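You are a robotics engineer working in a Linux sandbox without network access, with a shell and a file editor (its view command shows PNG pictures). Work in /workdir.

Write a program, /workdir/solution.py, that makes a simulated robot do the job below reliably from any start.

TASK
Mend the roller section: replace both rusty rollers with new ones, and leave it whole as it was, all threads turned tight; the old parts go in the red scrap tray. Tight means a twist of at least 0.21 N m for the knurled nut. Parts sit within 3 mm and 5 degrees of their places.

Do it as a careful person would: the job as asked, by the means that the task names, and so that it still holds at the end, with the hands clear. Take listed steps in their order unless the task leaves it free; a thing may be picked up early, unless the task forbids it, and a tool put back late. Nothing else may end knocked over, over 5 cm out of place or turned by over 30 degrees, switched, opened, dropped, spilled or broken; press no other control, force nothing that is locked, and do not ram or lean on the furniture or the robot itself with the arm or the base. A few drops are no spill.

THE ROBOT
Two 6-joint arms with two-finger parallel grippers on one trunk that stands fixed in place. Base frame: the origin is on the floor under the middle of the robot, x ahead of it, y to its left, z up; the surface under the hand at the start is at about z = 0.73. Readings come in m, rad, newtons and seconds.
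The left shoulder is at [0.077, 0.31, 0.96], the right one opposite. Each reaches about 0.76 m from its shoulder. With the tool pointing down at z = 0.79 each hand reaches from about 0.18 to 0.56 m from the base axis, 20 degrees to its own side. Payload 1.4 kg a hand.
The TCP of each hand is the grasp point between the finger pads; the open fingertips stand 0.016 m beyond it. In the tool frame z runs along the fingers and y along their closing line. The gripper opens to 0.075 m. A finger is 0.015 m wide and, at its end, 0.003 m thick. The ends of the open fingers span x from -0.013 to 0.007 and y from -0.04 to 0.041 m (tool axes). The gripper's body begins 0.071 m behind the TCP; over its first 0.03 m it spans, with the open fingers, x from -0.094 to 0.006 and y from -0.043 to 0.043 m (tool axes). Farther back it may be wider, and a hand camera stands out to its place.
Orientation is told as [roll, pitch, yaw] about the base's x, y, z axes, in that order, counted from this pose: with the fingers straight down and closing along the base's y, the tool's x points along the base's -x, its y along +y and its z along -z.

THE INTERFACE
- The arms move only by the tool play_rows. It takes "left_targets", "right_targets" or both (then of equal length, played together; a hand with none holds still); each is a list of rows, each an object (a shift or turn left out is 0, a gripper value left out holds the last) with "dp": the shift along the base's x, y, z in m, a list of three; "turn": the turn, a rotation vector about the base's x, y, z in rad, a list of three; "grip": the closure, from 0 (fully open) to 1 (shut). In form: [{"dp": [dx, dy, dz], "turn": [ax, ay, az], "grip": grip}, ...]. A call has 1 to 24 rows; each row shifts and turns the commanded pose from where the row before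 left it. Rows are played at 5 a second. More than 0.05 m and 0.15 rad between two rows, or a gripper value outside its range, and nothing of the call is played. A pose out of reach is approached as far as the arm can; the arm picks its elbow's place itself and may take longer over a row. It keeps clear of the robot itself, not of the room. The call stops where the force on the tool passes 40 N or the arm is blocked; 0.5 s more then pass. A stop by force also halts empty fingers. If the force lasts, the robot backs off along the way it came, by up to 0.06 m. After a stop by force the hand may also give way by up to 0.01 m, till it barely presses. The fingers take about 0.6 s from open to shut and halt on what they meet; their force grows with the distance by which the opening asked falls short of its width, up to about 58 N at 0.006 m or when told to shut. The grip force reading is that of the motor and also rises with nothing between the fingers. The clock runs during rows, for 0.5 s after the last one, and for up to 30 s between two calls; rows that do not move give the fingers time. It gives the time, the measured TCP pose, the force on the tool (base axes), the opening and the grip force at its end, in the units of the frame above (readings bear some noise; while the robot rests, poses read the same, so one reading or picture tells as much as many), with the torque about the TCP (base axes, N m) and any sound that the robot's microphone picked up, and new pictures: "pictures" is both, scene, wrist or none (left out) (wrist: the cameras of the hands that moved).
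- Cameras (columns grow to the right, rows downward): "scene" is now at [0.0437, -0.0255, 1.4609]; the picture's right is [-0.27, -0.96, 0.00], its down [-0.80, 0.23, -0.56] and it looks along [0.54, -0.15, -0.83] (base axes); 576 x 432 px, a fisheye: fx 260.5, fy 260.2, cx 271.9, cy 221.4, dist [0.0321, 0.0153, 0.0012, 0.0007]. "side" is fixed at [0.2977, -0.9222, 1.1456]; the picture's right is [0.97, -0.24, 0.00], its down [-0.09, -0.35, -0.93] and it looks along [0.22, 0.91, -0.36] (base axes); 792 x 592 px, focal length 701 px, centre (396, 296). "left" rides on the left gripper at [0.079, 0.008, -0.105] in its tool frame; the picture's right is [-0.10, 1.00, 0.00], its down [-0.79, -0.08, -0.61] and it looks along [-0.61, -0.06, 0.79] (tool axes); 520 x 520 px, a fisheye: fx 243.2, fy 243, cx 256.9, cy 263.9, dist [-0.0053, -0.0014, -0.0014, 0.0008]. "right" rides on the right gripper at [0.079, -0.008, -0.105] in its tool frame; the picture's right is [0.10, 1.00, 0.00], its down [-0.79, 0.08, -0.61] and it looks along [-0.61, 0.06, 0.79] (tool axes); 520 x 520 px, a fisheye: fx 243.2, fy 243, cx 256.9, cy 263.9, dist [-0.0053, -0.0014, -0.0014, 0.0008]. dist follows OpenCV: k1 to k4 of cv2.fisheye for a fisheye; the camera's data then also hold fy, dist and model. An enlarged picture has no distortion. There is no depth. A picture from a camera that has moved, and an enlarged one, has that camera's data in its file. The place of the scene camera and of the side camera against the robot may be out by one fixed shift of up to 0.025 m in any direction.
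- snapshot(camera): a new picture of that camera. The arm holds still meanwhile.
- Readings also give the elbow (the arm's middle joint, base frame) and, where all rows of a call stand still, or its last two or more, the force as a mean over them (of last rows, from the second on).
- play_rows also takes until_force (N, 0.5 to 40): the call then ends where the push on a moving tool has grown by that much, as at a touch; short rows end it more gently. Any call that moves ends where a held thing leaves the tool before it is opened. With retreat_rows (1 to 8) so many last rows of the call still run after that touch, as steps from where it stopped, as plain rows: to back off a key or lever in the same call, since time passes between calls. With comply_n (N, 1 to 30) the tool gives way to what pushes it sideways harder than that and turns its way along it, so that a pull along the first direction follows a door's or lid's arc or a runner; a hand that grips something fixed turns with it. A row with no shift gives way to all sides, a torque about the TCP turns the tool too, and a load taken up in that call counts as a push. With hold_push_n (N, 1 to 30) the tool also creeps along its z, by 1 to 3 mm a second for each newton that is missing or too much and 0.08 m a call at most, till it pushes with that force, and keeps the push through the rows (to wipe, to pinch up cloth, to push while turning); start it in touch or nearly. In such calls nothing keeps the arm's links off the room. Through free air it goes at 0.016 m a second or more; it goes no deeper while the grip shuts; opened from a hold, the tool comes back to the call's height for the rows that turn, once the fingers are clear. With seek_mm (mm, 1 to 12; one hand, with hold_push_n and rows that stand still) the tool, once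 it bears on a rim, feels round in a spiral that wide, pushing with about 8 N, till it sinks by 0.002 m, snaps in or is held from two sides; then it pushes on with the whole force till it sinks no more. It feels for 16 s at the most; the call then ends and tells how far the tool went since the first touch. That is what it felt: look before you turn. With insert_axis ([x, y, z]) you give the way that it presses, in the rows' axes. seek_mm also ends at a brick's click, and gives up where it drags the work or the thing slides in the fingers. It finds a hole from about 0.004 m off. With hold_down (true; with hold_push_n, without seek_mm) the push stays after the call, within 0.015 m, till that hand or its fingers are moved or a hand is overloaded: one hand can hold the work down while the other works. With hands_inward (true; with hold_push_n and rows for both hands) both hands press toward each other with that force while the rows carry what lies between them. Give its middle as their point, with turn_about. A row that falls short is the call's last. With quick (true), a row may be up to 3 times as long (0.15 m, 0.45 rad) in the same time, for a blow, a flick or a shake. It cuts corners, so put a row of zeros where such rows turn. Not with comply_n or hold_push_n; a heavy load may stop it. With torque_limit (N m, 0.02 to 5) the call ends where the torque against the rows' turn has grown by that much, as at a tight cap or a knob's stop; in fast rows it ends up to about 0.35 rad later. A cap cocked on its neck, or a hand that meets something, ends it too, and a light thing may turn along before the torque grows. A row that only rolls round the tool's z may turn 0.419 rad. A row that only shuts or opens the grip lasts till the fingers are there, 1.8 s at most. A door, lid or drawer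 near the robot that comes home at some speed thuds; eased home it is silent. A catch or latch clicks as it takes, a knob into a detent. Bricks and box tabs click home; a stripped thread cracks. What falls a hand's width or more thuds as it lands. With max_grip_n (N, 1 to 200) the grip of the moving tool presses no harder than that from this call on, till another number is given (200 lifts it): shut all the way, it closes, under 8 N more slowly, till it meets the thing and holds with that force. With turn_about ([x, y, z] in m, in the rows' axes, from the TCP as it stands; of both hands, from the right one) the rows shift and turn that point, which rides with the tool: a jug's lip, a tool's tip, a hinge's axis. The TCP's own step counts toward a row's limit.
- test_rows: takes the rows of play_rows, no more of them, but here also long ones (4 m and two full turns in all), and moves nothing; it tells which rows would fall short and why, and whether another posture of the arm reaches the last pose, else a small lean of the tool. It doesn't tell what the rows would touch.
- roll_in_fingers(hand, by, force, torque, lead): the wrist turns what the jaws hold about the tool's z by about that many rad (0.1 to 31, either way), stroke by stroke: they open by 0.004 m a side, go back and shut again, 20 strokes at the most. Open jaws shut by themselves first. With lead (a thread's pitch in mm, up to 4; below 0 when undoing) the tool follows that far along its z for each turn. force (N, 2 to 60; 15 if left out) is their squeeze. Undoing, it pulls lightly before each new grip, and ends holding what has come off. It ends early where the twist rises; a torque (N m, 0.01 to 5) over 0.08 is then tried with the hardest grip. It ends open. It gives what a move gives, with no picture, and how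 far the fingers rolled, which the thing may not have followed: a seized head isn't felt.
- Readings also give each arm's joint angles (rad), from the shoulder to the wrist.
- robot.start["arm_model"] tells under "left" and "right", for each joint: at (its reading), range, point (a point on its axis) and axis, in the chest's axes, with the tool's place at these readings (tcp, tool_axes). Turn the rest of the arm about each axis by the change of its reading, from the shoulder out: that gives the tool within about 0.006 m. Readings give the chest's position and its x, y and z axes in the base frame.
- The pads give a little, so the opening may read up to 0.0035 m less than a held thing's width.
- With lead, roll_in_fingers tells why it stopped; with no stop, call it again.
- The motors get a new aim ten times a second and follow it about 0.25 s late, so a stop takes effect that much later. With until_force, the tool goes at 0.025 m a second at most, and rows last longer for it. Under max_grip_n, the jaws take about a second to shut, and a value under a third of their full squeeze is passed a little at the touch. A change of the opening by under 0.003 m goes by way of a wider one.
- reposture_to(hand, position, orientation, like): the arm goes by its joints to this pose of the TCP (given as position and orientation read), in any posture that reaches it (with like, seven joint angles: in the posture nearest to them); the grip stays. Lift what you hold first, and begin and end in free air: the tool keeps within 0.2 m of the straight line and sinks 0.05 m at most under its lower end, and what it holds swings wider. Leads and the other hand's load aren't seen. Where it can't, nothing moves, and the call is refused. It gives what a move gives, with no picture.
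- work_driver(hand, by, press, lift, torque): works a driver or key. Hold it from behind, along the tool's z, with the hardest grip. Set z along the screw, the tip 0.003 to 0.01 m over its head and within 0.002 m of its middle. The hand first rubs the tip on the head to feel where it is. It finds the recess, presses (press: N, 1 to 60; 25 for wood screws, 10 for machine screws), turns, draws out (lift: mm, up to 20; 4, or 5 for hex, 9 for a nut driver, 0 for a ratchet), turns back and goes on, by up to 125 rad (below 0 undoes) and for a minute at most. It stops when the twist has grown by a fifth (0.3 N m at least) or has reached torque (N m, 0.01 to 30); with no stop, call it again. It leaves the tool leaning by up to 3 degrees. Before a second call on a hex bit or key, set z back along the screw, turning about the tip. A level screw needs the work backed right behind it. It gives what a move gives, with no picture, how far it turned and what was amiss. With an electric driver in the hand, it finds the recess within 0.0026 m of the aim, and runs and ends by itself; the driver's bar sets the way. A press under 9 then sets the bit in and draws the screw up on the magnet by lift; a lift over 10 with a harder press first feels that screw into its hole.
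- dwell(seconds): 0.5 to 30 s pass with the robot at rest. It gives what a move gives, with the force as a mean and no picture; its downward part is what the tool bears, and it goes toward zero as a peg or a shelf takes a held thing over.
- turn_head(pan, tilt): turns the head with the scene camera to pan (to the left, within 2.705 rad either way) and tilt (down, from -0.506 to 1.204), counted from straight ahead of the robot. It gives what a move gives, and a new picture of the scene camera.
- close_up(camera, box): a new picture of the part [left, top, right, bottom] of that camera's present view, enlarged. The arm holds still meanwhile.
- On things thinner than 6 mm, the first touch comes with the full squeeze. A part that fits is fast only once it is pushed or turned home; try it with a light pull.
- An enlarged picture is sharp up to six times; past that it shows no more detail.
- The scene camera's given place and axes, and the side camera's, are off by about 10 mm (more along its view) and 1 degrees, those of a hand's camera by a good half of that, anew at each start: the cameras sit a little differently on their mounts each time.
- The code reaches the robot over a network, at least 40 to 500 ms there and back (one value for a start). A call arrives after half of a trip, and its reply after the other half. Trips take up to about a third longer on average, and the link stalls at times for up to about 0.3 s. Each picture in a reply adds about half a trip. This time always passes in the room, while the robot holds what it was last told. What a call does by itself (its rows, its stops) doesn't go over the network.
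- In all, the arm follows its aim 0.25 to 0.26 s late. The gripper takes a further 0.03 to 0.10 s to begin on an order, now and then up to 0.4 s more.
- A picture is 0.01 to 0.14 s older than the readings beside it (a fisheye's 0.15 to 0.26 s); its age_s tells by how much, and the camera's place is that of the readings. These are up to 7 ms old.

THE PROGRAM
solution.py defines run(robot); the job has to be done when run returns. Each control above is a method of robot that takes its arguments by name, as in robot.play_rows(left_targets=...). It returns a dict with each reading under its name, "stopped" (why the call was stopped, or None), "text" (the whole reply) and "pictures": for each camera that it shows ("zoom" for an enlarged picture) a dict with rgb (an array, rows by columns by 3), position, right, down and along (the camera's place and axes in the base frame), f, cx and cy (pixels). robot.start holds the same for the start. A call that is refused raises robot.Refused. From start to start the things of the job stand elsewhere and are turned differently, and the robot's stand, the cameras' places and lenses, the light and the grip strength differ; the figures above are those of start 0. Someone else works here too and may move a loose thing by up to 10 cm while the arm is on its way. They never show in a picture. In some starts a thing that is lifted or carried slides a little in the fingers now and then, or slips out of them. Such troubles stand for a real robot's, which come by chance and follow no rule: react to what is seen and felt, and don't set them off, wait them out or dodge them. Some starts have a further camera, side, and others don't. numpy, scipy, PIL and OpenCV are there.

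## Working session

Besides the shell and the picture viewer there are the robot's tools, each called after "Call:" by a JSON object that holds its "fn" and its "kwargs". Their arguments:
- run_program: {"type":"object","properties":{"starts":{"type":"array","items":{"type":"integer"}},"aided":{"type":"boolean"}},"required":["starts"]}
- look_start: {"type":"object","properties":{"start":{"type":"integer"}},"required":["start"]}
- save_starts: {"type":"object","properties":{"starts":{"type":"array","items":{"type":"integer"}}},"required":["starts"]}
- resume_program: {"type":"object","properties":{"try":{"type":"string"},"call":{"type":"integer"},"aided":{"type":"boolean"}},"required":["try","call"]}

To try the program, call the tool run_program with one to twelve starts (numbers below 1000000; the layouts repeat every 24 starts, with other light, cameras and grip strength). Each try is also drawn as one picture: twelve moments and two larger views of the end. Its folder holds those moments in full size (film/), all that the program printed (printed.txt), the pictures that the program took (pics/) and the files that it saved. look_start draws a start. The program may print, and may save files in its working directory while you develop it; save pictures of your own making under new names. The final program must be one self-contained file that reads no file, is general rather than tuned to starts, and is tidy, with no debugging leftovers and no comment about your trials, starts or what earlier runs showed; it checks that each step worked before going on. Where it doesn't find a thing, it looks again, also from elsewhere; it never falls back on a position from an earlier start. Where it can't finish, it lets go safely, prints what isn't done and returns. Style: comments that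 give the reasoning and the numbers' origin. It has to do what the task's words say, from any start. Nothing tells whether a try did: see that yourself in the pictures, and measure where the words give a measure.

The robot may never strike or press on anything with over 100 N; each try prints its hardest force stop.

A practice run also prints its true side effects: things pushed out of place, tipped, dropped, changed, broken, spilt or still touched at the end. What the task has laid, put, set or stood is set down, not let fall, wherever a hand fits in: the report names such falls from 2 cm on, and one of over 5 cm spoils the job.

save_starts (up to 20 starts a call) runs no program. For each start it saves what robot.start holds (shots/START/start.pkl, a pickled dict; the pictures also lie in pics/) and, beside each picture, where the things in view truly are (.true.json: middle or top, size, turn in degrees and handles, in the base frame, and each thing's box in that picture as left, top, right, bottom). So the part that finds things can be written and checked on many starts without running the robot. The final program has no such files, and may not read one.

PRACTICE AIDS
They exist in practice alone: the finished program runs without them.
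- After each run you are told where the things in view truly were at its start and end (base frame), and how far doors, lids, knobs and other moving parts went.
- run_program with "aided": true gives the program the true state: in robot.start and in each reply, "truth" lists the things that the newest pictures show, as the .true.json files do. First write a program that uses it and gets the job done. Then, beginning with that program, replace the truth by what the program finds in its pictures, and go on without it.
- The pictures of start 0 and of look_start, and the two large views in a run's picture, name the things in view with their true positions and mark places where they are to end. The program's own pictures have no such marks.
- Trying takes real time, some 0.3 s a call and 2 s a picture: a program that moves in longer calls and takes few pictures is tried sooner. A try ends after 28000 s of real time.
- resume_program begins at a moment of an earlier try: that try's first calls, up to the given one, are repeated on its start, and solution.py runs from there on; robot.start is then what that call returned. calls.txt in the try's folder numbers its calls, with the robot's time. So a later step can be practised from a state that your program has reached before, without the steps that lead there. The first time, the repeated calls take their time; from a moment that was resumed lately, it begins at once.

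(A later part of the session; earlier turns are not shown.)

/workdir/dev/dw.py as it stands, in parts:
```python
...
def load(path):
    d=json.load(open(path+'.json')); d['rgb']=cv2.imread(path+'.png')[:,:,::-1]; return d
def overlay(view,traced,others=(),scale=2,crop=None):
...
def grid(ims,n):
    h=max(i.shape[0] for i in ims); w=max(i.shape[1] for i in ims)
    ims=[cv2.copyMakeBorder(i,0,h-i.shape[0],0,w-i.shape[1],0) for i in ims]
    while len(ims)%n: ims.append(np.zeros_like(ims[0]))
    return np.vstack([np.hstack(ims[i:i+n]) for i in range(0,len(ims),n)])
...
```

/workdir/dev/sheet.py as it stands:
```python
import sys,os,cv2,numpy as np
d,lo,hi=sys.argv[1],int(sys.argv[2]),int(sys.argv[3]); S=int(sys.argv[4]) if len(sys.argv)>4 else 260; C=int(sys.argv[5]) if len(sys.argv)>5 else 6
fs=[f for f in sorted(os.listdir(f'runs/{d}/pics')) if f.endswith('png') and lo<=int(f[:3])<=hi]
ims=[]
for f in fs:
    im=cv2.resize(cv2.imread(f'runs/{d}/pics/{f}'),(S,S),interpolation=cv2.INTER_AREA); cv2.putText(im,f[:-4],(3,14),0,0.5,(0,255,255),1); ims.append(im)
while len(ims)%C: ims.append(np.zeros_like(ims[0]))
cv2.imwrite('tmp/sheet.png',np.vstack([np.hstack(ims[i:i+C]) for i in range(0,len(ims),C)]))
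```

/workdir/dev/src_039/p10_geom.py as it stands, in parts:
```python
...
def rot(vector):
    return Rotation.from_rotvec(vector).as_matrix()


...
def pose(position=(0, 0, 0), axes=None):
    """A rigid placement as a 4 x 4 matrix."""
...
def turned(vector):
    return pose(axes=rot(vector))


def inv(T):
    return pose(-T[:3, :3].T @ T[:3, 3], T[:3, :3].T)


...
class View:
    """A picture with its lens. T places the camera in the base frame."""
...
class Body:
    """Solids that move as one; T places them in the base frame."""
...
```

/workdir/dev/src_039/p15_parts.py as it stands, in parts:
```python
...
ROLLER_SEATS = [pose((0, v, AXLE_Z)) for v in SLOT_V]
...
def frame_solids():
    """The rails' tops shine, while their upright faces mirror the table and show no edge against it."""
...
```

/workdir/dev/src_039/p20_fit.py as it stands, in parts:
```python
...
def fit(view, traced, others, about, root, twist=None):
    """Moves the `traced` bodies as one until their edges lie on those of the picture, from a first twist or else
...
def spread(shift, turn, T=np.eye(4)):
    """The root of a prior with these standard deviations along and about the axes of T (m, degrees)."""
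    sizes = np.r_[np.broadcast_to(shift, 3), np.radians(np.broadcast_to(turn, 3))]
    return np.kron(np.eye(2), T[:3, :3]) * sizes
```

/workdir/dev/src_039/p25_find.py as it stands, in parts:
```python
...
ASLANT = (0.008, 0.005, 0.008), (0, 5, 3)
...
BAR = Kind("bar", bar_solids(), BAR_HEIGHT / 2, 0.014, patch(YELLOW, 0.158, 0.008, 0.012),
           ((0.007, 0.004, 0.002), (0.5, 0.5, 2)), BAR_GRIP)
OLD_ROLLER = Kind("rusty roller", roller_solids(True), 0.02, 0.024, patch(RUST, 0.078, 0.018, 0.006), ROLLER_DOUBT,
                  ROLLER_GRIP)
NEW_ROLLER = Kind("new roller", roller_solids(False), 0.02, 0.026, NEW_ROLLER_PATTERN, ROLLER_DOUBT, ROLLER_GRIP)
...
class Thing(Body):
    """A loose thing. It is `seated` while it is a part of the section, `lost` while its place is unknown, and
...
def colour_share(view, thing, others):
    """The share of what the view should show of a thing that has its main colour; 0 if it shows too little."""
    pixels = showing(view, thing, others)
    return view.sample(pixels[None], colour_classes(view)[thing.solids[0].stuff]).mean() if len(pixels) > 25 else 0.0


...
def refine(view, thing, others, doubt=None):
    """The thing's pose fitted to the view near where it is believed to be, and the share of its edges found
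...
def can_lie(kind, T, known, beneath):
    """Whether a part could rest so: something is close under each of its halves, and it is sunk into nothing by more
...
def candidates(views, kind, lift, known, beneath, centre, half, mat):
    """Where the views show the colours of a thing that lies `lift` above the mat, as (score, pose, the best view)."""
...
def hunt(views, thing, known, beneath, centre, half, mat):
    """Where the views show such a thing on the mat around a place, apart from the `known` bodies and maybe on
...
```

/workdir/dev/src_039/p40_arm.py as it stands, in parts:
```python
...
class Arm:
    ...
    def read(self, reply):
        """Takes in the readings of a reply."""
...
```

```bash
cd /workdir && cat src/p25_find.py | sed -n 60,330p; cat dev/dw.py | head -80
```

```text
    def matches(self, pattern, turns, count):
        """The best few places for a pattern of (stuff, weight, xs, ys) rectangles, as (score, pose)."""
        size = int(max(np.hypot(np.abs(xs).max(), np.abs(ys).max()) for _, _, xs, ys in pattern) / self.cell) + 2
        gx, gy = np.meshgrid(*[np.arange(-size, size + 1) * self.cell] * 2)
        scores = []
        for yaw in turns:
            x, y = gx * np.cos(yaw) + gy * np.sin(yaw), gy * np.cos(yaw) - gx * np.sin(yaw)
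            kernels = {}
            for stuff, weight, xs, ys in pattern:
                inside = (x >= min(xs)) & (x <= max(xs)) & (y >= min(ys)) & (y <= max(ys))
                kernels[stuff] = kernels.get(stuff, 0) + weight * inside / max(inside.sum(), 1)
            scores.append(sum(cv2.filter2D(self.maps[stuff], -1, kernel, borderType=cv2.BORDER_CONSTANT)
                              for stuff, kernel in kernels.items()))
        score, best = np.max(scores, 0), np.argmax(scores, 0)
        found = []
        for _ in range(count):
            i = np.unravel_index(score.argmax(), score.shape)
            T = pose(self.points[i], rot(Z * turns[best[i]]))
            found.append((score[i], T))
            score[np.all(np.abs(apply(inv(T), self.points)[..., :2]) < (0.6 * size * self.cell, 0.03), -1)] = -9
        return found


def patch(stuff, x, y, gap):
    """A rectangle of one stuff with half sizes x and y, and other stuff around it from `gap` on."""
    return [(stuff, 0.5, (-x, x), (-y, y))] + [
        part for s in (-1, 1) for part in ((stuff, -0.18, (-x, x), (s * (y + gap), s * (y + gap + 0.012))),
                                           (stuff, -0.07, (s * (x + gap), s * (x + gap + 0.02)), (-y, y)))]


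# From above, the section is two yellow strips with some rust between them, and the leaflet a notch in the mat.
HALF_TURN = np.radians(np.arange(0, 180, 4))
FRAME_PATTERN = [(RUST, 0.3, (-0.07, 0.07), (-0.125, 0.125))] + [
    part for u in (-RAIL_U, RAIL_U) for part in ((YELLOW, 0.5, (u - 0.008, u + 0.008), (-0.16, 0.16)),
                                                 (YELLOW, -0.1, (u - 0.01, u + 0.01), (0.165, 0.2)),
                                                 (YELLOW, -0.1, (u - 0.01, u + 0.01), (-0.2, -0.165)))]
LEAFLET_PATTERN = [(TABLE, -0.4, (0, 0.03), (-0.21, 0.21)), (TABLE, 0.3, (-0.025, 0), (-0.21, 0.21)),
                   (TABLE, 0.15, (0, 0.03), (0.22, 0.26)), (TABLE, 0.15, (0, 0.03), (-0.26, -0.22))]


class Kind:
    """A sort of thing: its solids, its origin's height when it lies on the table, the level and pattern by which
    a top view shows it, how far (m, degrees; in its own axes) it may be from such a match, and how it is held or
    by how much its `bed` raises what lies in it."""

    def __init__(self, name, solids, rest, level, pattern, doubt, grip=None, turns=HALF_TURN, bed=0.0):
        self.name, self.solids, self.rest, self.level = name, solids, rest, level
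        self.pattern, self.doubt, self.grip, self.turns, self.bed = pattern, doubt, grip, turns, bed


# How far (m, degrees) a part may be from its believed pose: one that sits in its place has only its play, while one
# that lies on others may slope.
ON_STUD = (0.0006, 0.0006, 0.003), (0.5, 0.5, 0)
ON_RAIL = (0.0007, 0.0007, 0.002), (1, 1, 0.5)
IN_SLOTS = (0.002, 0.0006, 0.0003), (0, 0.15, 0.3)
ASLANT = (0.008, 0.005, 0.008), (0, 5, 3)
ROLLER_DOUBT = (0.007, 0.004, 0.005), (0, 3, 3)
NEW_ROLLER_PATTERN = patch(STEEL, 0.076, 0.015, 0.009) + [(BLUE, -0.4, (-0.06, 0.06), (-0.015, 0.015))] + [
    (BLUE, 0.2, (s * 0.072, s * 0.098), (-0.018, 0.018)) for s in (-1, 1)]
NUT = Kind("nut", nut_solids(), KNOB_Z, 0.016, patch(DARK, 0.011, 0.011, 0.013), None, NUT_GRIP, [0.0])
BAR = Kind("bar", bar_solids(), BAR_HEIGHT / 2, 0.014, patch(YELLOW, 0.158, 0.008, 0.012),
           ((0.007, 0.004, 0.002), (0.5, 0.5, 2)), BAR_GRIP)
OLD_ROLLER = Kind("rusty roller", roller_solids(True), 0.02, 0.024, patch(RUST, 0.078, 0.018, 0.006), ROLLER_DOUBT,
                  ROLLER_GRIP)
NEW_ROLLER = Kind("new roller", roller_solids(False), 0.02, 0.026, NEW_ROLLER_PATTERN, ROLLER_DOUBT, ROLLER_GRIP)
TRAY = Kind("scrap tray", tray_solids(), 0, 0.025, patch(RED, 0.123, 0.078, 0.012),
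            ((0.008, 0.008, 0.0005), (0.3, 0.3, 3)), bed=0.003)
CRADLE = Kind("cradle", cradle_solids(), 0, 0.014, patch(DARK, 0.07, 0.075, 0.008),
              ((0.007, 0.007, 0.002), (0.5, 0.5, 4)), bed=0.008)


class Thing(Body):
    """A loose thing. It is `seated` while it is a part of the section, `lost` while its place is unknown, and
    `handled` once fingers have been around it; a part's `home` is its pose in the whole section."""

    def __init__(self, kind, T, seated=False, lost=False):
        super().__init__(kind.solids, T)
        self.kind, self.seated, self.lost, self.handled, self.home = kind, seated, lost, False, None

    @property
    def tipped(self):
        return self.solids is BAR_ON_SIDE or (self.kind is NUT and tilt_of(self.T) > 0.5)


def showing(view, thing, others):
    """Of 400 places within a thing's bounds, the pixels at which the view should show its main stuff."""
    points = apply(thing.T, thing.low + np.random.default_rng(0).random((400, 3)) * (thing.high - thing.low))
    pixels = view.project(points)
    _, stuff, owner = cast(view.T[:3, 3], unit(points - view.T[:3, 3]), [thing, *others])
    return pixels[(owner == 0) & (stuff == thing.solids[0].stuff) & view.shows(pixels)]


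def colour_share(view, thing, others):
    """The share of what the view should show of a thing that has its main colour; 0 if it shows too little."""
    pixels = showing(view, thing, others)
    return view.sample(pixels[None], colour_classes(view)[thing.solids[0].stuff]).mean() if len(pixels) > 25 else 0.0


def fit_loose_nut(view, nut, others):
    """The pose and share of edges for the best of the ways in which a nut can rest. Tipped ones show up to 0.7 of
    an upright one's edges."""
    upright = pose(nut.T[:3, 3] - tilted(tilt_of(nut.T))[:3, 3], rot(Z * (heading(nut.T[:3, 1]) - np.pi / 2)))
    best = upright, 0.0
    for T in upright @ NUT_RESTS:
        root = spread((0.005, 0.005, 0.002), (1, 1, 12 * np.sin(tilt_of(T))))
        motion, share, _ = fit(view, [Body(LOOSE_NUT, T)], others, T[:3, 3], root)
        if share > best[1] + 0.05 * (tilt_of(best[0]) < 0.5):
            best = motion @ T, share
        if share > 0.75:
            break
    return best


def fit_near(view, thing, others, doubt):
    """The pose and share of edges for a thing near its place. The usual prior also allows for the camera's error."""
    root = spread(*doubt, thing.T) if doubt else np.hstack([spread(*thing.kind.doubt, thing.T),
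                                                            spread((0.003, 0.003, 0.0005), 0)[:, :3]])
    motion, share, _ = fit(view, [thing], others, thing.T[:3, 3], root)
    if thing.kind is BAR and share < 0.7 and thing.T[2, 3] < TABLE_Z + BAR_HEIGHT:
        # A bar on the mat may have been tipped over.
        tipped = Body(BAR.solids if thing.tipped else BAR_ON_SIDE, thing.T)
        other = fit(view, [tipped], others, thing.T[:3, 3], root)
        if other[1] > share + 0.15:
            motion, share, _ = other
    return motion @ thing.T, share


def refine(view, thing, others, doubt=None):
    """The thing's pose fitted to the view near where it is believed to be, and the share of its edges found
    there, which is 0 if it isn't there."""
    loose_nut = thing.kind is NUT and not doubt
    T, share = fit_loose_nut(view, thing, others) if loose_nut else fit_near(view, thing, others, doubt)
    # Gleam can spoil a thing's colour and a like background its edges, so either may make up for the other.
    return T, share if share > 0.35 and share + 0.7 * colour_share(view, thing.at(T), others) > 0.8 else 0.0


def rest_height(kind, T, beneath):
    """The height of a loose thing at the place T, where it may lie in one of the things `beneath`."""
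    beds = [b.kind.bed for b in beneath if np.all(np.abs(apply(inv(b.T), T[:3, 3])[:2]) < b.high[:2] - 0.01)]
    own = kind.rest + tilted(tilt_of(T))[2, 3] * (kind is NUT)
    return TABLE_Z + own + max(beds, default=0) * (kind.grip is not None)


def can_lie(kind, T, known, beneath):
    """Whether a part could rest so: something is close under each of its halves, and it is sunk into nothing by more
    than a fit errs, though it may have pushed loose things aside and a stud may pass through a bar."""
    if kind.grip is None:
        return True
    balls, sunk = kind.grip.balls, (pose(-0.008 * Z) @ T)[None]
    fixed = [body for body in known if getattr(body, "seated", True)]
    return clearance(T[None], balls, fixed)[0] > (-0.0145 if kind is BAR else -0.008) and all(
        clearance(sunk, balls[side * balls[:, 0] >= 0], [ROOM, *known, *beneath])[0] < 0 for side in (-1, 1))


def candidates(views, kind, lift, known, beneath, centre, half, mat):
    """Where the views show the colours of a thing that lies `lift` above the mat, as (score, pose, the best view)."""
    top = TopView(views, TABLE_Z + kind.level + lift, centre, half, known)
    twins = [body for body in known if getattr(body, "kind", None) is kind]
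    for score, T in top.matches(kind.pattern, kind.turns, 4):
        seeing = [view for view in views if view.shows(view.project(T[:3, 3]), 5)]
        T[2, 3] = rest_height(kind, T, beneath) + lift
        if score < 0.2 or not seeing or not (mat.holds(T[:3, 3]) or kind is TRAY):
            continue
        if any(np.linalg.norm(twin.T[:2, 3] - T[:2, 3]) < 0.02 for twin in twins):
            continue
        if lift and clearance(T[None], kind.grip.balls, known + beneath)[0] > 0.015:
            continue
        view = max(seeing, key=lambda v: v.f[0] * v.shows(v.project(apply(T, kind.solids[0].corners))).mean())
        yield score, T, view
        if lift and kind is not NUT:
            # What bears a long thing also hides where its ends are. It may as well slope down to the mat, and then
            # looks much the same if it does so in the plane of the sight.
            normal = unit(np.cross(T[:3, 0], view.T[:3, 3] - T[:3, 3]))
            slope = min(0.7, 0.8 * lift / kind.grip.span / np.linalg.norm(normal[:2]))
            for side in (-1, 1):
                yield score, T @ pose(0.035 * side * X), view
                yield score, moved(T, np.r_[0, 0, 0, side * slope * normal]), view


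def hunt(views, thing, known, beneath, centre, half, mat):
    """Where the views show such a thing on the mat around a place, apart from the `known` bodies and maybe on
    those `beneath`, and the share of its edges found; None unless a candidate's edges bear it out or its colours
    are beyond doubt. A part that may have slipped from a hand can also lie aslant on the rails or the rollers."""
    # The colours' score and the edges' share each run up to 1; the lifts are the heights of a rail and of a bar.
    kind, best = thing.kind, (0.92, None, 0.0)
    for lift in (0, 0.033, 0.06) if thing.handled else (0,):
        for score, T, view in candidates(views, kind, lift, known, beneath, centre, half, mat):
            fitted, share = refine(view, Thing(kind, T), known + beneath, ASLANT if lift else None)
            if share and lift:
                fitted, share = refine(view, Thing(kind, fitted), known + beneath, ASLANT)
            if share:
                # The distance is the least sure part of a fit, and nothing sinks into what it lies on.
                ray = fitted[:3, 3] - view.T[:3, 3]
                T = pose(ray * max(0, rest_height(kind, fitted, beneath) - fitted[2, 3]) / ray[2]) @ fitted
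            if score + share > best[0] and (share > 0.6 or not lift) and can_lie(kind, T, known, beneath):
                best = score + share, T, share
        if best[2] > 0.8:
            break
    return best[1:]


class Mat:
    """The green mat that the work lies on: its outline, and how far each place on it is from unknown things."""

    def __init__(self, views, centre, half, section):
        self.views, self.centre, self.half = views, centre, half
        top = TopView(views, TABLE_Z, centre, half)
        self.cell, self.points = top.cell, top.points
        green = cv2.morphologyEx((top.maps[TABLE] > 0).astype(np.uint8), cv2.MORPH_OPEN, np.ones((3, 3)))
        _, labels, stats, _ = cv2.connectedComponentsWithStats(green)
        # The things on the mat may cut it into pieces, so all but the crumbs count that reach to near the section;
        # what lies farther off may be the floor.
        areas = stats[:, cv2.CC_STAT_AREA]
        near = np.unique(labels[(labels > 0) & (np.linalg.norm(self.points - section, axis=-1) < 0.35)])
        pieces = near[areas[near] > 0.04 * areas[near].max()] if len(near) else [0]
        self.hull = ConvexHull(self.points[np.isin(labels, pieces)][:, :2]).equations
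        self.survey([])

    def holds(self, points):
        return (points[..., :2] @ self.hull[:, :2].T + self.hull[:, 2]).max(-1) < 0

    def survey(self, known):
        """What `known` bodies hide counts as free, since they are kept clear of by their own shapes."""
        seen = TopView(self.views, TABLE_Z, self.centre, self.half, known).maps[TABLE]
        free = cv2.morphologyEx(np.uint8(seen >= 0), cv2.MORPH_CLOSE, np.ones((4, 4))) * self.holds(self.points)
        self.space = cv2.distanceTransform(free.astype(np.uint8), cv2.DIST_L2, 5) * self.cell

    def room(self, points):
        """How far these points are from the mat's edge and from unknown things on it."""
        cells = np.round((points[..., :2] - self.points[0, 0, :2]) / self.cell).astype(int).clip(0, len(self.space) - 1)
        return self.space[cells[..., 1], cells[..., 0]]
# development helpers (not part of the solution)
import sys, pickle, json, glob, os, time
for _f in ['p10_geom','p20_fit','p15_parts','p17_grip','p25_find','p30_kin','p40_arm','p50_plan','p55_nut','p58_bench','p60_job']:
    _f='/workdir/src/%s.py'%_f
    if os.path.exists(_f): exec(compile(open(_f).read(),_f,'exec'))
np.set_printoptions(precision=2,suppress=True,linewidth=170)
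def load(path):
    d=json.load(open(path+'.json')); d['rgb']=cv2.imread(path+'.png')[:,:,::-1]; return d
def overlay(view,traced,others=(),scale=2,crop=None):
    im=cv2.resize(view.rgb[:,:,::-1].astype(np.uint8),None,fx=scale,fy=scale,interpolation=cv2.INTER_CUBIC)
    o=Outline(view,traced,others,np.zeros(3))
    if len(o):
      f,w,_=match(view,o,2)
      for p,ff,ww in zip(o.pixels,f,w):
        q=(p+0.5)*scale-0.5
        cv2.circle(im,(int(q[0]*16),int(q[1]*16)),14,(0,255,0) if ww>0.25 and abs(ff)<1 else (255,0,255),-1,cv2.LINE_AA,4)
    if crop: im=im[crop[1]*scale:crop[3]*scale,crop[0]*scale:crop[2]*scale]
    return im
def mm(t): return np.r_[t[:3]*1e3,np.degrees(t[3:])]
def grid(ims,n):
    h=max(i.shape[0] for i in ims); w=max(i.shape[1] for i in ims)
    ims=[cv2.copyMakeBorder(i,0,h-i.shape[0],0,w-i.shape[1],0) for i in ims]
    while len(ims)%n: ims.append(np.zeros_like(ims[0]))
    return np.vstack([np.hstack(ims[i:i+n]) for i in range(0,len(ims),n)])
def oldlog(run): return pickle.load(open(f'/workdir/runs/{run}/log.pkl','rb'))
def getview(e,c=None):
    p=dict(e['pics'][c] if c else list(e['pics'].values())[0]); p['rgb']=cv2.imdecode(p['rgb'],1); return View(p)
def gettool(r,h): return pose(r[h+'_position'],Rotation.from_euler('xyz',r[h+'_orientation']).as_matrix()@DOWN)
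def whole(F):
    B=[Body(frame_solids(),F)]
    for u in (-RAIL_U,RAIL_U):
        B+= [Body(bar_solids(),F@pose((u,0,0.059),rot(Z*np.pi/2))),Body(nut_solids(),F@pose((u,0,0.082)))]
    for i,v in enumerate(SLOT_V): B.append(Body(roller_solids(i%2==1),F@pose((0,v,AXLE_Z))))
    return B
def bgr(v): return v.rgb[:,:,::-1].astype(np.uint8).copy()
def truth_of(k):
    tt={}
    for f in glob.glob(f'/workdir/shots/{k%24}/pics/*.true.json'):
        d=json.load(open(f))
        for t in d if isinstance(d,list) else d['things']: tt[t['name'],tuple(t.get('centre',t.get('top',())))]=t
    return list(tt.values())
def true_world(tt):
    g=lambda n:[t for t in tt if t['name']==n]
    b=g('guide bar'); c=np.mean([t['centre'] for t in b],0); F=pose((c[0],c[1],0.73),rot(Z*np.radians(b[0]['yaw']+90)))
    P=lambda t,z=None:pose((*t.get('centre',t.get('top'))[:2],t['centre'][2] if z is None else z),rot(Z*np.radians(t['yaw']+90)))
    w=dict(F=F,spares=[P(t) for t in g('steel roller') if t['centre'][2]<0.77],tray=P(g('red scrap tray')[0],0.73),cradle=P(g('roller cradle')[0],0.73))
    w['leaflet']=P(g('leaflet')[0],0.73)@pose((-0.0965,0,0)) if g('leaflet') else None
    return w
exec(open('/workdir/dev/x_pick.py').read())
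def calls(run): return {c['n']:c for c in stream(f'/workdir/runs/{run}/calls.pkl')}
def states(run): return list(stream(f'/workdir/runs/{run}/states.pkl'))
def look_at(run,n,what=None):
    """job, arm and placed view of picture call n"""
    C=calls(run); st=[s for s in states(run) if (s['n']==n-1 and s['what']=='look' if what is None else s['n']==n and s['what']==what)][0]
    job=loads(st['job']); arm=[a for a in job.arms if a.name==st['arm']][0]; v=getview(C[n])
    if what is None:
        arm.look=lambda: (arm.place(v),v)[1]
        job.look(arm)
    else: arm.place(v)
    return job,arm,v
def drawmap(job,extra=(),size=520):
    F=job.frame.T; im=np.zeros((size,int(size*1.9),3),np.uint8); sc=size/0.75
    def px(p): p=np.asarray(p); return np.stack([im.shape[1]/2-(p[...,1]-0.05)*sc,size-(p[...,0]-0.1)*sc],-1)
    g=np.mgrid[0:im.shape[0],0:im.shape[1]]; P=np.stack([0.1+(size-g[0])/sc,0.05+(im.shape[1]/2-g[1])/sc],-1)
    r=job.mat.room(P); im[...,1]=np.clip(r*4000,0,110)+30*(r>0)
    for b,col in [(b,(255,255,255)) for b in job.bodies(ROOM)]+[(b,(0,255,255)) for b in job.reserved.values()]+[(b,(0,0,255)) for b in extra]:
        c=[(x,y,0) for x,y in ((b.low[0],b.low[1]),(b.high[0],b.low[1]),(b.high[0],b.high[1]),(b.low[0],b.high[1]))]
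        cv2.polylines(im,[px(apply(b.T,c)).astype(np.int32)],True,col,1)
    return im

def newmat(run):
    C=calls(run); ck=[c for c in stream(f'/workdir/runs/{run}/check.pkl') if c['step']==1][0]; job=loads(ck['job'])
    ns=[n for n in C if C[n]['name']=='turn_head' and n<ck['n']][-1]
    views=[getview(C[n]) for n in range(ns,ns+4)]
    for v in views: v.T=job.scene_fix@v.T
    mat=Mat(views,job.MIDDLE,job.HALF,job.frame.T[:3,3]); mat.survey(job.bodies(ROOM)); return mat
def _on_level(self, pixels, z):
    d = self.rays(pixels); return self.T[:3, 3] + d * ((z - self.T[2, 3]) / d[..., 2:])
View.on_level=_on_level
```

```bash
cd /workdir && grep -n "^def fit" -A48 src/p20_fit.py; grep -n "def learn_pose" -A32 src/p40_arm.py; cat > tmp/r1.py <<'E'
exec(open('/workdir/dev/dw.py').read())
def placed(run,name,F,rusty=(1,3)):
    v=View(load(f'/workdir/runs/{run}/pics/{name}'))
    frame=Body(frame_solids(),F); parts=[Thing(OLD_ROLLER if i in rusty else NEW_ROLLER,F@s,True) for i,s in enumerate(ROLLER_SEATS)]
    m,sh,_=fit(v,[frame,*parts],[],v.T[:3,3],spread(0.008,3.5))
    v.T=inv(m)@v.T
    m,sh,_=fit(v,[frame,*parts],[],v.T[:3,3],spread(0.004,1.5))
    v.T=inv(m)@v.T
    print('placed',sh)
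    return v,[frame,*parts]
class AnyMat:
    def holds(self,p): return np.ones(np.shape(p)[:-1],bool)
if __name__=='__main__':
    F=pose((0.445,-0.04,0.73))
    v,known=placed('039_start349','236_right',F)
    ims=[overlay(v,known,scale=1)]
    for lift in (0,0.033,0.06):
        for score,T,view in candidates([v],BAR,lift,known,[],np.array([0.538,-0.04,0.8]),0.35,AnyMat()):
            f,sh=refine(view,Thing(BAR,T),known,ASLANT if lift else None)
            if sh and lift: f,sh=refine(view,Thing(BAR,f),known,ASLANT)
            print(lift,'%.2f %.2f'%(score,sh),T[:3,3]*1e3,f[:3,3]*1e3,f[:3,0],can_lie(BAR,T,known,[]),can_lie(BAR,f,known,[]))
    print(hunt([v],type('t',(),dict(kind=BAR,handled=True)),known,[],np.array([0.538,-0.04,0.8]),0.35,AnyMat()))
    cv2.imwrite('tmp/o.png',grid(ims,1))
E
python3 tmp/r1.py; grep -n "STUD_TOP\|PIN_TOP\|RAIL_TOP" src/p15_parts.py | head
```

```text
147:def fit(view, traced, others, about, root, twist=None):
148-    """Moves the `traced` bodies as one until their edges lie on those of the picture, from a first twist or else
149-    from a search. Returns the motion, the share of the expected edges that were found there, and the information
150-    that the picture gave on the twist. The bodies themselves are left as they were."""
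151-
152-    def outline_at(twist):
153-        motion = moved(np.eye(4), twist, about)
154-        return Outline(view, [b.at(motion @ b.T) for b in traced], others, about + twist[:3])
155-
156-    lost = np.eye(4), 0.0, np.zeros((6, 6))
157-    if twist is None:
158-        outline = outline_at(np.zeros(6))
159-        if len(outline) < 12:
160-            return lost
161-        twist = search(view, outline, root, np.random.default_rng(0))
162-    state = np.r_[np.linalg.lstsq(root, twist, rcond=None)[0], 0]
163-    for reach in (5, 3, 2.5, 2):
164-        outline = outline_at(twist)
165-        if len(outline) < 12:
166-            return lost
167-        found, weight, glare = match(view, outline, reach)
168-        # Bright areas bleed into dark ones, by 0.1 to 0.4 pixels for each unit of glare. Left out, that would make
169-        # a bright thing seem nearer than it is, so it is fitted as well.
170-        found -= (0.25 + 0.15 * state[-1]) * glare
171-        slopes, A = (np.column_stack([part, 0.15 * glare]) for part in (outline.slopes, outline.slopes @ root))
172-        step = np.zeros(len(state))
173-        for scale in (reach / 2, reach / 3, reach / 4, reach / 5):
174-            # Neighbouring points err alike, so each counts as if it were good to 1.5 pixels only.
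175-            w = weight / (1 + ((found - A @ step) / scale) ** 2) ** 2 / 1.5 ** 2
176-            step = np.linalg.solve((A.T * w) @ A + np.eye(len(state)), (A.T * w) @ found - state)
177-        state = state + step
178-        twist = root @ state[:-1]
179-    share = np.average((weight > 0.25) & (np.abs(found - A @ step) < 1.0), weights=outline.counts)
180-    both = (slopes.T * w) @ slopes
181-    return moved(np.eye(4), twist, about), share, both[:6, :6] - np.outer(both[6, :6], both[6, :6]) / (both[6, 6] + 1)
182-
183-
184-def spread(shift, turn, T=np.eye(4)):
185-    """The root of a prior with these standard deviations along and about the axes of T (m, degrees)."""
186-    sizes = np.r_[np.broadcast_to(shift, 3), np.radians(np.broadcast_to(turn, 3))]
187-    return np.kron(np.eye(2), T[:3, :3]) * sizes
307:    def learn_pose(self, view, known, others):
308-        """Corrects the calibration by the edges of bodies whose places are known; False if they were not found."""
309-        cal = self.cal
310-        cal.arrive(self.q)
311-        self.place(view)
312-        loose = 4 * cal.doubt(self.q, self.side) + spread(0.0015, 0.4) ** 2
313-        motion, share, information = fit(view, known, [self.body(), *others], view.T[:3, 3], np.linalg.cholesky(loose))
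314-        if share < 0.4:
315-            return False
316-        # The fit's own prior is taken out again, lest the filter count it as something seen.
317-        noise = np.linalg.inv(information + np.linalg.inv(spread(0.03, 10) ** 2))
318-        error = noise @ (information + np.linalg.inv(loose)) @ between(view.T, inv(motion) @ view.T)
319-        cal.update(cal.slopes(self.q, self.side), error, noise + spread(0.0001, 0.03) ** 2)
320-        self.place(view)
321-        return True
placed 0.4881547526014179
0 0.63 0.00 [780.81 -77.19 739.  ] [780.91 -70.31 739.  ] [-0.09  1.    0.  ] True True
0 0.62 0.57 [597.06  38.75 739.  ] [594.46  39.58 738.59] [-0.01  1.    0.  ] True True
0 0.61 0.48 [ 599.25 -136.25  739.  ] [ 595.84 -137.6   738.49] [-0.  1. -0.] True True
0 0.57 0.00 [ 793.94 -193.12  739.  ] [ 793.47 -198.8   738.76] [-0.1   0.99  0.  ] True True
0.033 0.71 0.00 [564.25  -0.62 772.  ] [563.49  -7.49 771.81] [-0.07  1.    0.  ] False False
0.033 0.71 0.38 [567.91 -35.43 772.  ] [571.69 -36.7  771.04] [-0.08  0.99  0.07] False False
0.033 0.71 0.00 [564.25  -0.62 772.  ] [565.41   2.34 770.62] [ 0.08  0.99 -0.12] True False
0.033 0.71 0.00 [560.59  34.18 772.  ] [561.79  39.38 771.05] [-0.1   0.99  0.02] False False
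0.033 0.71 0.00 [564.25  -0.62 772.  ] [562.93  -0.19 768.9 ] [-0.24  0.94  0.22] True True
0.033 0.59 0.00 [ 564.25 -118.75  772.  ] [ 569.2  -105.02  783.59] [0.08 0.98 0.2 ] False False
0.033 0.59 0.00 [ 563.03 -153.73  772.  ] [ 563.83 -144.96  777.06] [0.04 1.   0.04] False False
0.033 0.59 0.00 [ 564.25 -118.75  772.  ] [ 568.42 -110.19  780.83] [0.23 0.97 0.  ] True False
0.033 0.59 0.00 [565.47 -83.77 772.  ] [565.95 -94.47 777.53] [0.04 1.   0.04] False False
0.033 0.59 0.00 [ 564.25 -118.75  772.  ] [ 563.47 -118.59  769.13] [-0.14  0.98  0.13] True False
0.06 0.73 0.51 [533.63 -46.56 799.  ] [524.42 -37.96 805.79] [ 0.03  1.   -0.03] True True
0.06 0.73 0.41 [534.85 -81.54 799.  ] [523.79 -80.41 806.6 ] [ 0.03  1.   -0.03] True True
0.06 0.73 0.47 [533.63 -46.56 799.  ] [541.07 -33.   789.92] [ 0.18  0.97 -0.18] True True
0.06 0.73 0.56 [532.4  -11.58 799.  ] [524.49 -35.98 805.71] [ 0.04  1.   -0.04] True True
0.06 0.73 0.00 [533.63 -46.56 799.  ] [539.73 -59.31 791.43] [-0.27  0.93  0.26] True True
0.06 0.45 0.00 [597.06 -50.94 799.  ] [598.88 -46.83 808.06] [ 0.55  0.83 -0.09] False False
0.06 0.45 0.00 [577.49 -79.95 799.  ] [582.09 -67.51 800.2 ] [ 0.53  0.85 -0.01] False False
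0.06 0.45 0.00 [597.06 -50.94 799.  ] [599.77 -53.41 810.56] [ 0.79  0.55 -0.29] False False
0.06 0.45 0.00 [616.63 -21.92 799.  ] [612.76 -24.96 792.3 ] [0.57 0.82 0.03] False False
0.06 0.45 0.00 [597.06 -50.94 799.  ] [592.11 -45.39 782.31] [0.19 0.95 0.23] False False
0.06 0.45 0.00 [ 531.44 -162.5   799.  ] [ 530.72 -173.02  798.74] [ 0.11  0.99 -0.03] True True
0.06 0.45 0.00 [ 527.78 -197.31  799.  ] [ 529.33 -189.67  799.92] [ 0.1   0.99 -0.01] False True
0.06 0.45 0.00 [ 531.44 -162.5   799.  ] [ 536.22 -162.79  794.84] [ 0.36  0.89 -0.28] True True
0.06 0.45 0.00 [ 535.1  -127.69  799.  ] [ 524.18 -128.53  806.26] [ 0.03  1.   -0.03] True True
0.06 0.45 0.00 [ 531.44 -162.5   799.  ] [ 530.71 -174.13  797.78] [-0.26  0.91  0.32] True True
(array([[-0.01, -1.  ,  0.  ,  0.59],
       [ 1.  , -0.01, -0.  ,  0.04],
       [ 0.  , -0.  ,  1.  ,  0.74],
       [ 0.  ,  0.  ,  0.  ,  1.  ]]), np.float64(0.5652173684243671))
9:RAIL_TOP = 0.05
13:PIN_TOP = 0.06
14:STUD_TOP = 0.08
18:BAR_SEATS = [pose((u, 0, RAIL_TOP + BAR_HEIGHT / 2), rot(Z * np.pi / 2)) for u in (-RAIL_U, RAIL_U)]
19:NUT_SEATS = [pose((u, 0, RAIL_TOP + BAR_HEIGHT + KNOB_Z)) for u in (-RAIL_U, RAIL_U)]
28:        solids.append(box(us, (-0.16, 0.16), (0, RAIL_TOP - 0.0003), MIRROR, False))
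29:        solids += [box(us, vs, (RAIL_TOP - 0.0003, RAIL_TOP), STEEL) for vs in zip(cuts[::2], cuts[1::2])]
30:        solids.append(Drum((u, 0, RAIL_TOP), (u, 0, STUD_TOP), 0.004, MIRROR, False))
31:        solids += [Drum((u, v, RAIL_TOP), (u, v, PIN_TOP), 0.003, MIRROR, False) for v in (-PIN_V, PIN_V)]
```

```bash
cd /workdir && cat > tmp/r2.py <<'E'
__name__='x'
exec(open('/workdir/tmp/r1.py').read())
F=pose((0.445,-0.04,0.73))
v,known=placed('039_start349','236_right',F)
ims=[overlay(v,known,scale=2,crop=(60,40,520,260))]
for T,d in ((pose((0.597,0.0387,0.739),rot(Z*np.pi/2)),None),(pose((0.5324,-0.0116,0.799),rot(Z*np.radians(92))),ASLANT)):
    f,sh=refine(v,Thing(BAR,T),known,d); f,sh=refine(v,Thing(BAR,f),known,d); print(sh,f[:3,3],colour_share(v,Thing(BAR,f),known))
    ims.append(overlay(v,[Thing(BAR,f)],known,scale=2,crop=(60,40,520,260)))
for roll in range(-40,50,10):
    g,sh=refine(v,Thing(BAR,f@turned(X*np.radians(roll))),known,ASLANT); print(roll,sh,g[:3,3]*1e3)
cv2.imwrite('tmp/o.png',grid(ims,1))
E
python3 tmp/r2.py; cat dev/t_hunt3.py; cat dev/t_cmp.py; grep -n "^def vantage" -A22 src/p50_plan.py; sed -n 30,59p src/p25_find.py
```

```text
placed 0.4881547526014179
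0.6691629684564224 [0.59 0.03 0.74] 1.0
0.5558049280734904 [ 0.52 -0.04  0.81] 0.94511664
-40 0.4405028727487599 [522.92 -37.26 801.65]
-30 0.3671760670925811 [522.2  -37.95 799.3 ]
-20 0.44386027906845255 [513.13 -35.14 817.64]
-10 0.4665631539465527 [520.74 -32.5  809.58]
0 0.5382616840503984 [524.42 -36.65 805.8 ]
10 0.563197261488212 [524.81 -36.58 805.57]
20 0.4880402275582608 [521.79 -34.46 809.02]
30 0.47494680817539836 [515.75 -35.46 815.71]
40 0.5878014885436262 [526.78 -35.08 807.82]
exec(open('/workdir/dev/dw.py').read())
import re
TN={'nut':'knurled nut','bar':'guide bar','rusty roller':'rusty roller','new roller':'steel roller'}
out={}
for run in sys.argv[2:]:
    C=calls(run); ST=[s for s in states(run) if s['what']=='look']; mat=newmat(run)
    F=[c for c in stream(f'/workdir/runs/{run}/check.pkl')][-1]['F']
    if F is None: continue
    for st in ST:
        n=st['n']+1; job=loads(st['job'])
        L=[t for t in job.things if t.lost and t.handled]
        if not L or n not in C or not C[n]['pics']: continue
        arm=[a for a in job.arms if a.name==st['arm']][0]; v=getview(C[n]); arm.look=lambda: (arm.place(v),v)[1]; job.look(arm)
        job.mat=mat; job.out=[arm]; th=L[0]
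        t=time.time(); T,sh=job.seated_sighting(v,th)
        if T is None: T,sh=job.hunt(th,[v],th.T[:3,3],0.35)
        t=time.time()-t
        tr=[apply(inv(F),x['centre']) for x in C[n]['r'].get('truth',[]) if x['name']==TN[th.kind.name] and 'centre' in x]
        known=[apply(inv(job.frame.T),o.T[:3,3]) for o in job.all_of(th.kind) if o is not th]
        tr=[p for p in tr if all(np.linalg.norm(p-k)>0.02 for k in known)]
        A=None if T is None else inv(job.frame.T)@T
        ref=apply(inv(job.frame.T),th.T[:3,3]) if A is None else A[:3,3]
        p=min(tr,key=lambda p:np.linalg.norm(p-ref)) if tr else None
        out[run,n]=dict(kind=th.kind.name,idx=job.things.index(th),true=p,A=A,sh=sh,t=t)
pickle.dump(out,open(sys.argv[1],'wb'))
import pickle,sys,glob,numpy as np
np.set_printoptions(precision=0,suppress=True)
def L(p):
    d={}
    for f in glob.glob(p+'_*.pkl'): d.update(pickle.load(open(f,'rb')))
    return d
D=[L(p) for p in sys.argv[1:]]
def e(x): return -1 if x['A'] is None else 999 if x['true'] is None else np.linalg.norm(x['A'][:3,3]-x['true'])*1e3
for k in sorted(D[0]):
    xs=[d[k] for d in D if k in d]; es=[e(x) for x in xs]
    if all(0<=a<8 for a in es) or (xs[0]['true'] is None and max(es)<0): continue
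    print(k[0][:3],k[0][-3:],k[1],xs[0]['kind'][:5],xs[0]['idx'],None if xs[0]['true'] is None else xs[0]['true']*1e3,*['| e%.0f sh%.2f sl%s'%(a,x['sh'],'-' if x['A'] is None else '%.0f'%np.degrees(np.arcsin(x['A'][2,0]))) for a,x in zip(es,xs)])
for d in D:
    es=np.array([e(x) for x in d.values()]); print(len(d),'good',((es>=0)&(es<8)).sum(),'so-so',((es>=8)&(es<20)).sum(),'bad',(es>=20).sum(),'none',(es<0).sum(),'t %.1f'%np.mean([x['t'] for x in d.values()]))
169:def vantage(arm, point, swing, obstacles):
170-    """A tool pose from which the hand's camera looks at a point, turned by `swing` against the line from the
171-    shoulder; the nearest that is easy to reach."""
172-    toward = heading(point - arm.chain.base)
173-    poses, costs = [], []
174-    for back in np.arange(0, 0.5, 0.04):
175-        for height in (0.15, 0.19, 0.23):
176-            for lean in (0.0, 0.35):
177-                for share in (1.0, 0.5):
178-                    place = point * (1, 1, 0) - back * rot(Z * toward) @ X + (TABLE_Z + height) * Z
179-                    poses.append(pose(place, tool_axes(toward + share * swing, lean)))
180-                    # The camera looks 37 degrees ahead of the fingers; the best view lies just beyond them.
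181-                    seen = unit(apply(inv(poses[-1] @ arm.cal.mount), point))
182-                    costs.append(6 * back + 8 * height + 2 * (1 - share) + 3 * np.sum((seen[:2] - (0, -0.1)) ** 2))
183-    poses = np.array(poses)
184-    cost = costs + reach_cost(arm, poses) + 30 * crowding([FULL_OPENING], obstacles, poses)
185-    return poses[cost.argmin()] if np.isfinite(cost.min()) else None
186-
187-
188-def lifted(arm, q, rise):
189-    """A posture with the tool higher up; an outstretched arm can only rise if it also draws back."""
190-    T = arm.cal.tool(q)
191-    out = (T[:3, 3] - arm.chain.base) * (1, 1, 0)
            RUST: within(red, 0.46, 0.8) * within(blue, -0.5, -0.06),
            BLUE: within(red, -9, 0.05) * within(blue, 0.22, 9),
            STEEL: within(red, 0.08, 0.42) * within(blue, -0.15, 0.2) * within(light + 4 * (0.1 - blue), -0.25, 9),
            DARK: within(red, 0.05, 0.34) * within(red + blue, 0.21, 0.65) * within(light, -9, -0.04),
            RED: within(red - 2 * np.clip(-blue, -0.1, 0.1), 0.72, 9) * within(blue, -0.3, 0.3)}


class TopView:
    """A square of the level z as the views show it, later views over earlier ones. Each stuff's map runs from -1
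    (not that) to 1, and is 0 where the level is out of sight, behind one of the `known` bodies, or over one
    that may look the same."""

    def __init__(self, views, z, centre, half, known=()):
        self.cell, self.z = max(0.002, half / 160), z
        steps = np.arange(-half, half, self.cell)
        self.points = np.stack(np.broadcast_arrays(centre[0] + steps, centre[1] + steps[:, None], z), -1)
        self.maps = {}
        for view in views:
            pixels = view.project(self.points)
            seen = view.shows(pixels) & ((self.points - view.T[:3, 3]) @ view.T[:3, 2] > 0.01)
            for stuff, image in colour_classes(view).items():
                self.maps[stuff] = np.where(seen, 2 * view.sample(pixels, image) - 1, self.maps.get(stuff, 0))
        eye = views[0].T[:3, 3]
        depth, shown, _ = (a.reshape(self.points.shape[:2])
                           for a in cast(eye, unit(self.points.reshape(-1, 3) - eye), known))
        behind = depth < np.linalg.norm(self.points - eye, axis=-1)
        for stuff, image in self.maps.items():
            hidden = behind | (np.isin(shown, (stuff, MIRROR)) & np.isfinite(depth))
            self.maps[stuff] = np.float32(image * (cv2.dilate(np.uint8(hidden), np.ones((3, 3))) == 0))
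```

View /workdir/tmp/o.png

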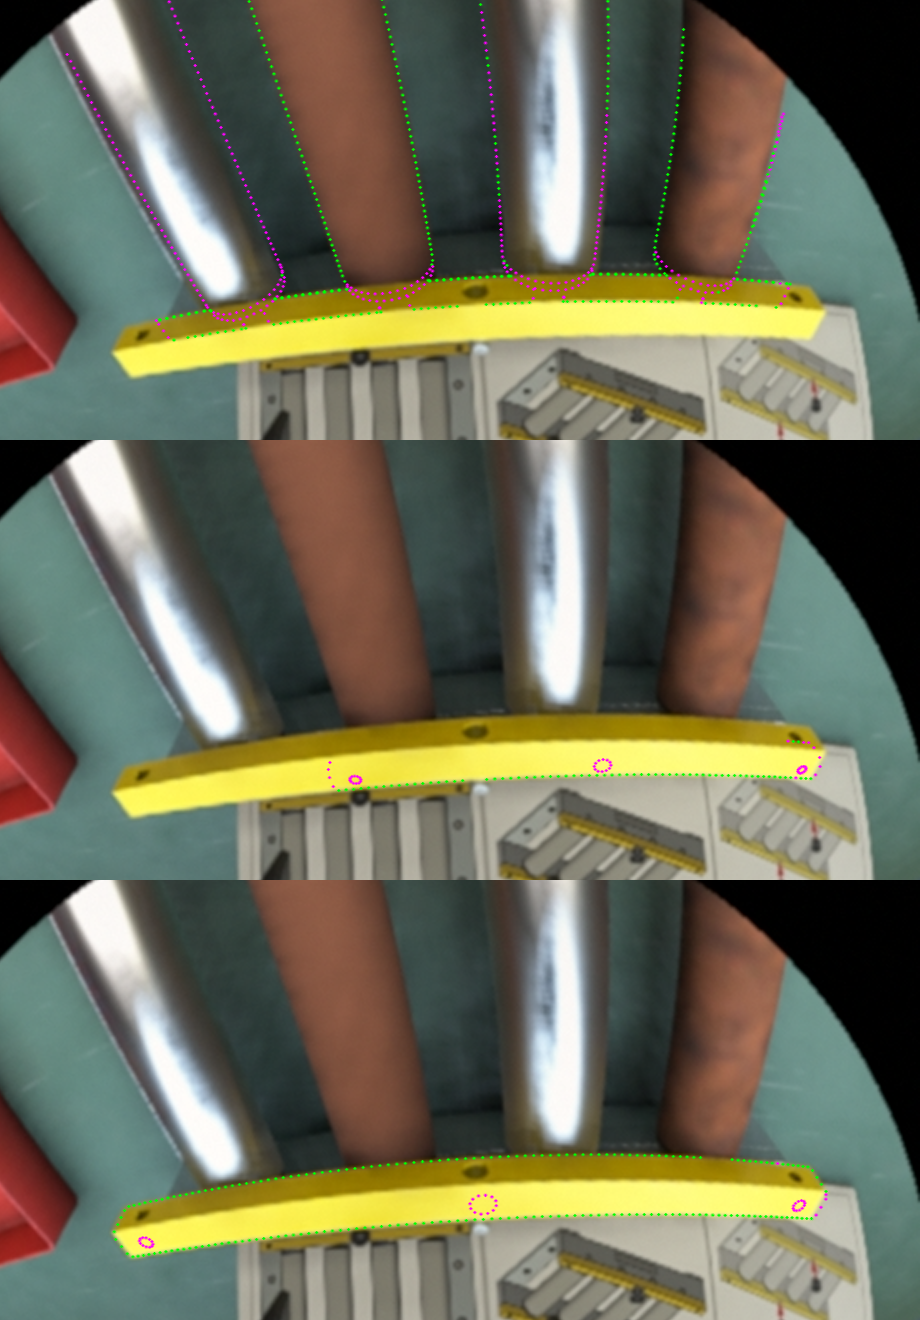

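```bash
cd /workdir && for s in 352 353 357; do echo $s; ls runs/039_start$s/pics | grep png | sed 's/.png//; s/_right/r/; s/_left/l/' | tr '\n' ' '; echo; done; python3 dev/sheet.py 039_start352 395 520 250 6; ls tmp/*.pkl; ls -d runs/03[0-8]*/states.pkl runs/02[7-9]*/states.pkl
```

```text
352
000l 000r 000_scene 000_side 006_scene 007_zoom 008_zoom 009_zoom 010_zoom 015l 018l 021l 028r 030r 035r 038r 088r 092r 098r 102r 192r 194r 203r 207r 214r 216r 223r 226r 237r 240r 250r 253r 255r 262r 265r 271r 273r 275r 285r 288r 295r 298r 305r 311l 321l 328l 332l 345l 347l 356l 358l 368l 370l 373l 379l 381l 393l 395l 401r 406r 409r 421r 424r 430r 437r 439r 445r 454r 462r 465r 470r 473r 482r 485r 491r 493r 502r 585r 588r 594r 597r 603r 662r 
353
000l 000r 000_scene 000_side 007_scene 008_zoom 009_zoom 010_zoom 011_zoom 016l 018l 021l 029r 031r 034r 037r 085r 089r 097r 101r 164r 167r 173r 176r 183r 185r 191r 195r 200r 203r 211r 213r 216r 222r 225r 231r 234r 237r 243r 247r 254r 259l 267l 270l 287l 293r 298r 300r 317r 319r 324l 331l 340l 342l 347l 350l 366l 368l 370l 376l 382r 389r 392r 415r 418r 425r 427r 435r 437r 447r 450r 458r 536r 539r 550r 553r 563r 630r 
357
000l 000r 000_scene 000_side 007_scene 008_zoom 009_zoom 010_zoom 011_zoom 016r 019r 023r 031l 034l 037l 040l 090l 094l 102l 104l 160l 164l 170l 174l 179l 181l 188l 191l 199l 202l 210l 215r 218r 235r 242r 244r 247r 261r 269r 274l 286l 289l 303l 305l 308l 317l 319l 332l 334l 338l 346l 349l 358l 361l 369l 371l 381l 384l 390l 393l 408l 435l 441l 450l 462l 543l 545l 550l 553l 559l 630l 
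tmp/D5.pkl
tmp/TW.pkl
tmp/axle.pkl
tmp/n2_1.pkl
tmp/n2_2.pkl
tmp/new_1.pkl
tmp/new_2.pkl
tmp/nut_1.pkl
tmp/nut_2.pkl
tmp/old_1.pkl
tmp/old_2.pkl
tmp/tipped.pkl
runs/027_start48/states.pkl
runs/027_start50/states.pkl
runs/027_start51/states.pkl
runs/027_start56/states.pkl
runs/027_start57/states.pkl
runs/027_start58/states.pkl
runs/027_start59/states.pkl
runs/027_start60/states.pkl
runs/027_start63/states.pkl
runs/027_start69/states.pkl
runs/027_start70/states.pkl
runs/027_start71/states.pkl
runs/028_start28/states.pkl
runs/028_start52/states.pkl
runs/028_start58/states.pkl
runs/028_start59/states.pkl
runs/028_start70/states.pkl
runs/028_start72/states.pkl
runs/028_start73/states.pkl
runs/028_start74/states.pkl
runs/028_start75/states.pkl
runs/028_start76/states.pkl
runs/028_start77/states.pkl
runs/028_start78/states.pkl
runs/029_start100/states.pkl
runs/029_start101/states.pkl
runs/029_start103/states.pkl
runs/029_start106/states.pkl
runs/029_start117/states.pkl
runs/029_start124/states.pkl
runs/029_start148/states.pkl
runs/029_start97/states.pkl
runs/029_start98/states.pkl
runs/029_start99/states.pkl
runs/030_start120/states.pkl
runs/030_start121/states.pkl
runs/030_start122/states.pkl
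runs/030_start130/states.pkl
runs/030_start172/states.pkl
runs/030_start196/states.pkl
runs/030_start220/states.pkl
runs/031_start121/states.pkl
runs/031_start122/states.pkl
runs/031_start130/states.pkl
runs/031_start172/states.pkl
runs/031_start196/states.pkl
runs/031_start220/states.pkl
runs/032_start240/states.pkl
runs/032_start242/states.pkl
runs/032_start243/states.pkl
runs/032_start244/states.pkl
runs/032_start245/states.pkl
runs/032_start247/states.pkl
runs/032_start249/states.pkl
runs/032_start250/states.pkl
runs/032_start252/states.pkl
runs/032_start254/states.pkl
runs/032_start256/states.pkl
runs/032_start261/states.pkl
runs/034_start250/states.pkl
runs/034_start300/states.pkl
runs/036_start322/states.pkl
runs/036_start323/states.pkl
runs/036_start324/states.pkl
runs/036_start325/states.pkl
runs/036_start326/states.pkl
runs/036_start327/states.pkl
runs/036_start330/states.pkl
runs/036_start333/states.pkl
runs/037_start28/states.pkl
runs/037_start323/states.pkl
runs/038_start26/states.pkl
runs/038_start322/states.pkl
```

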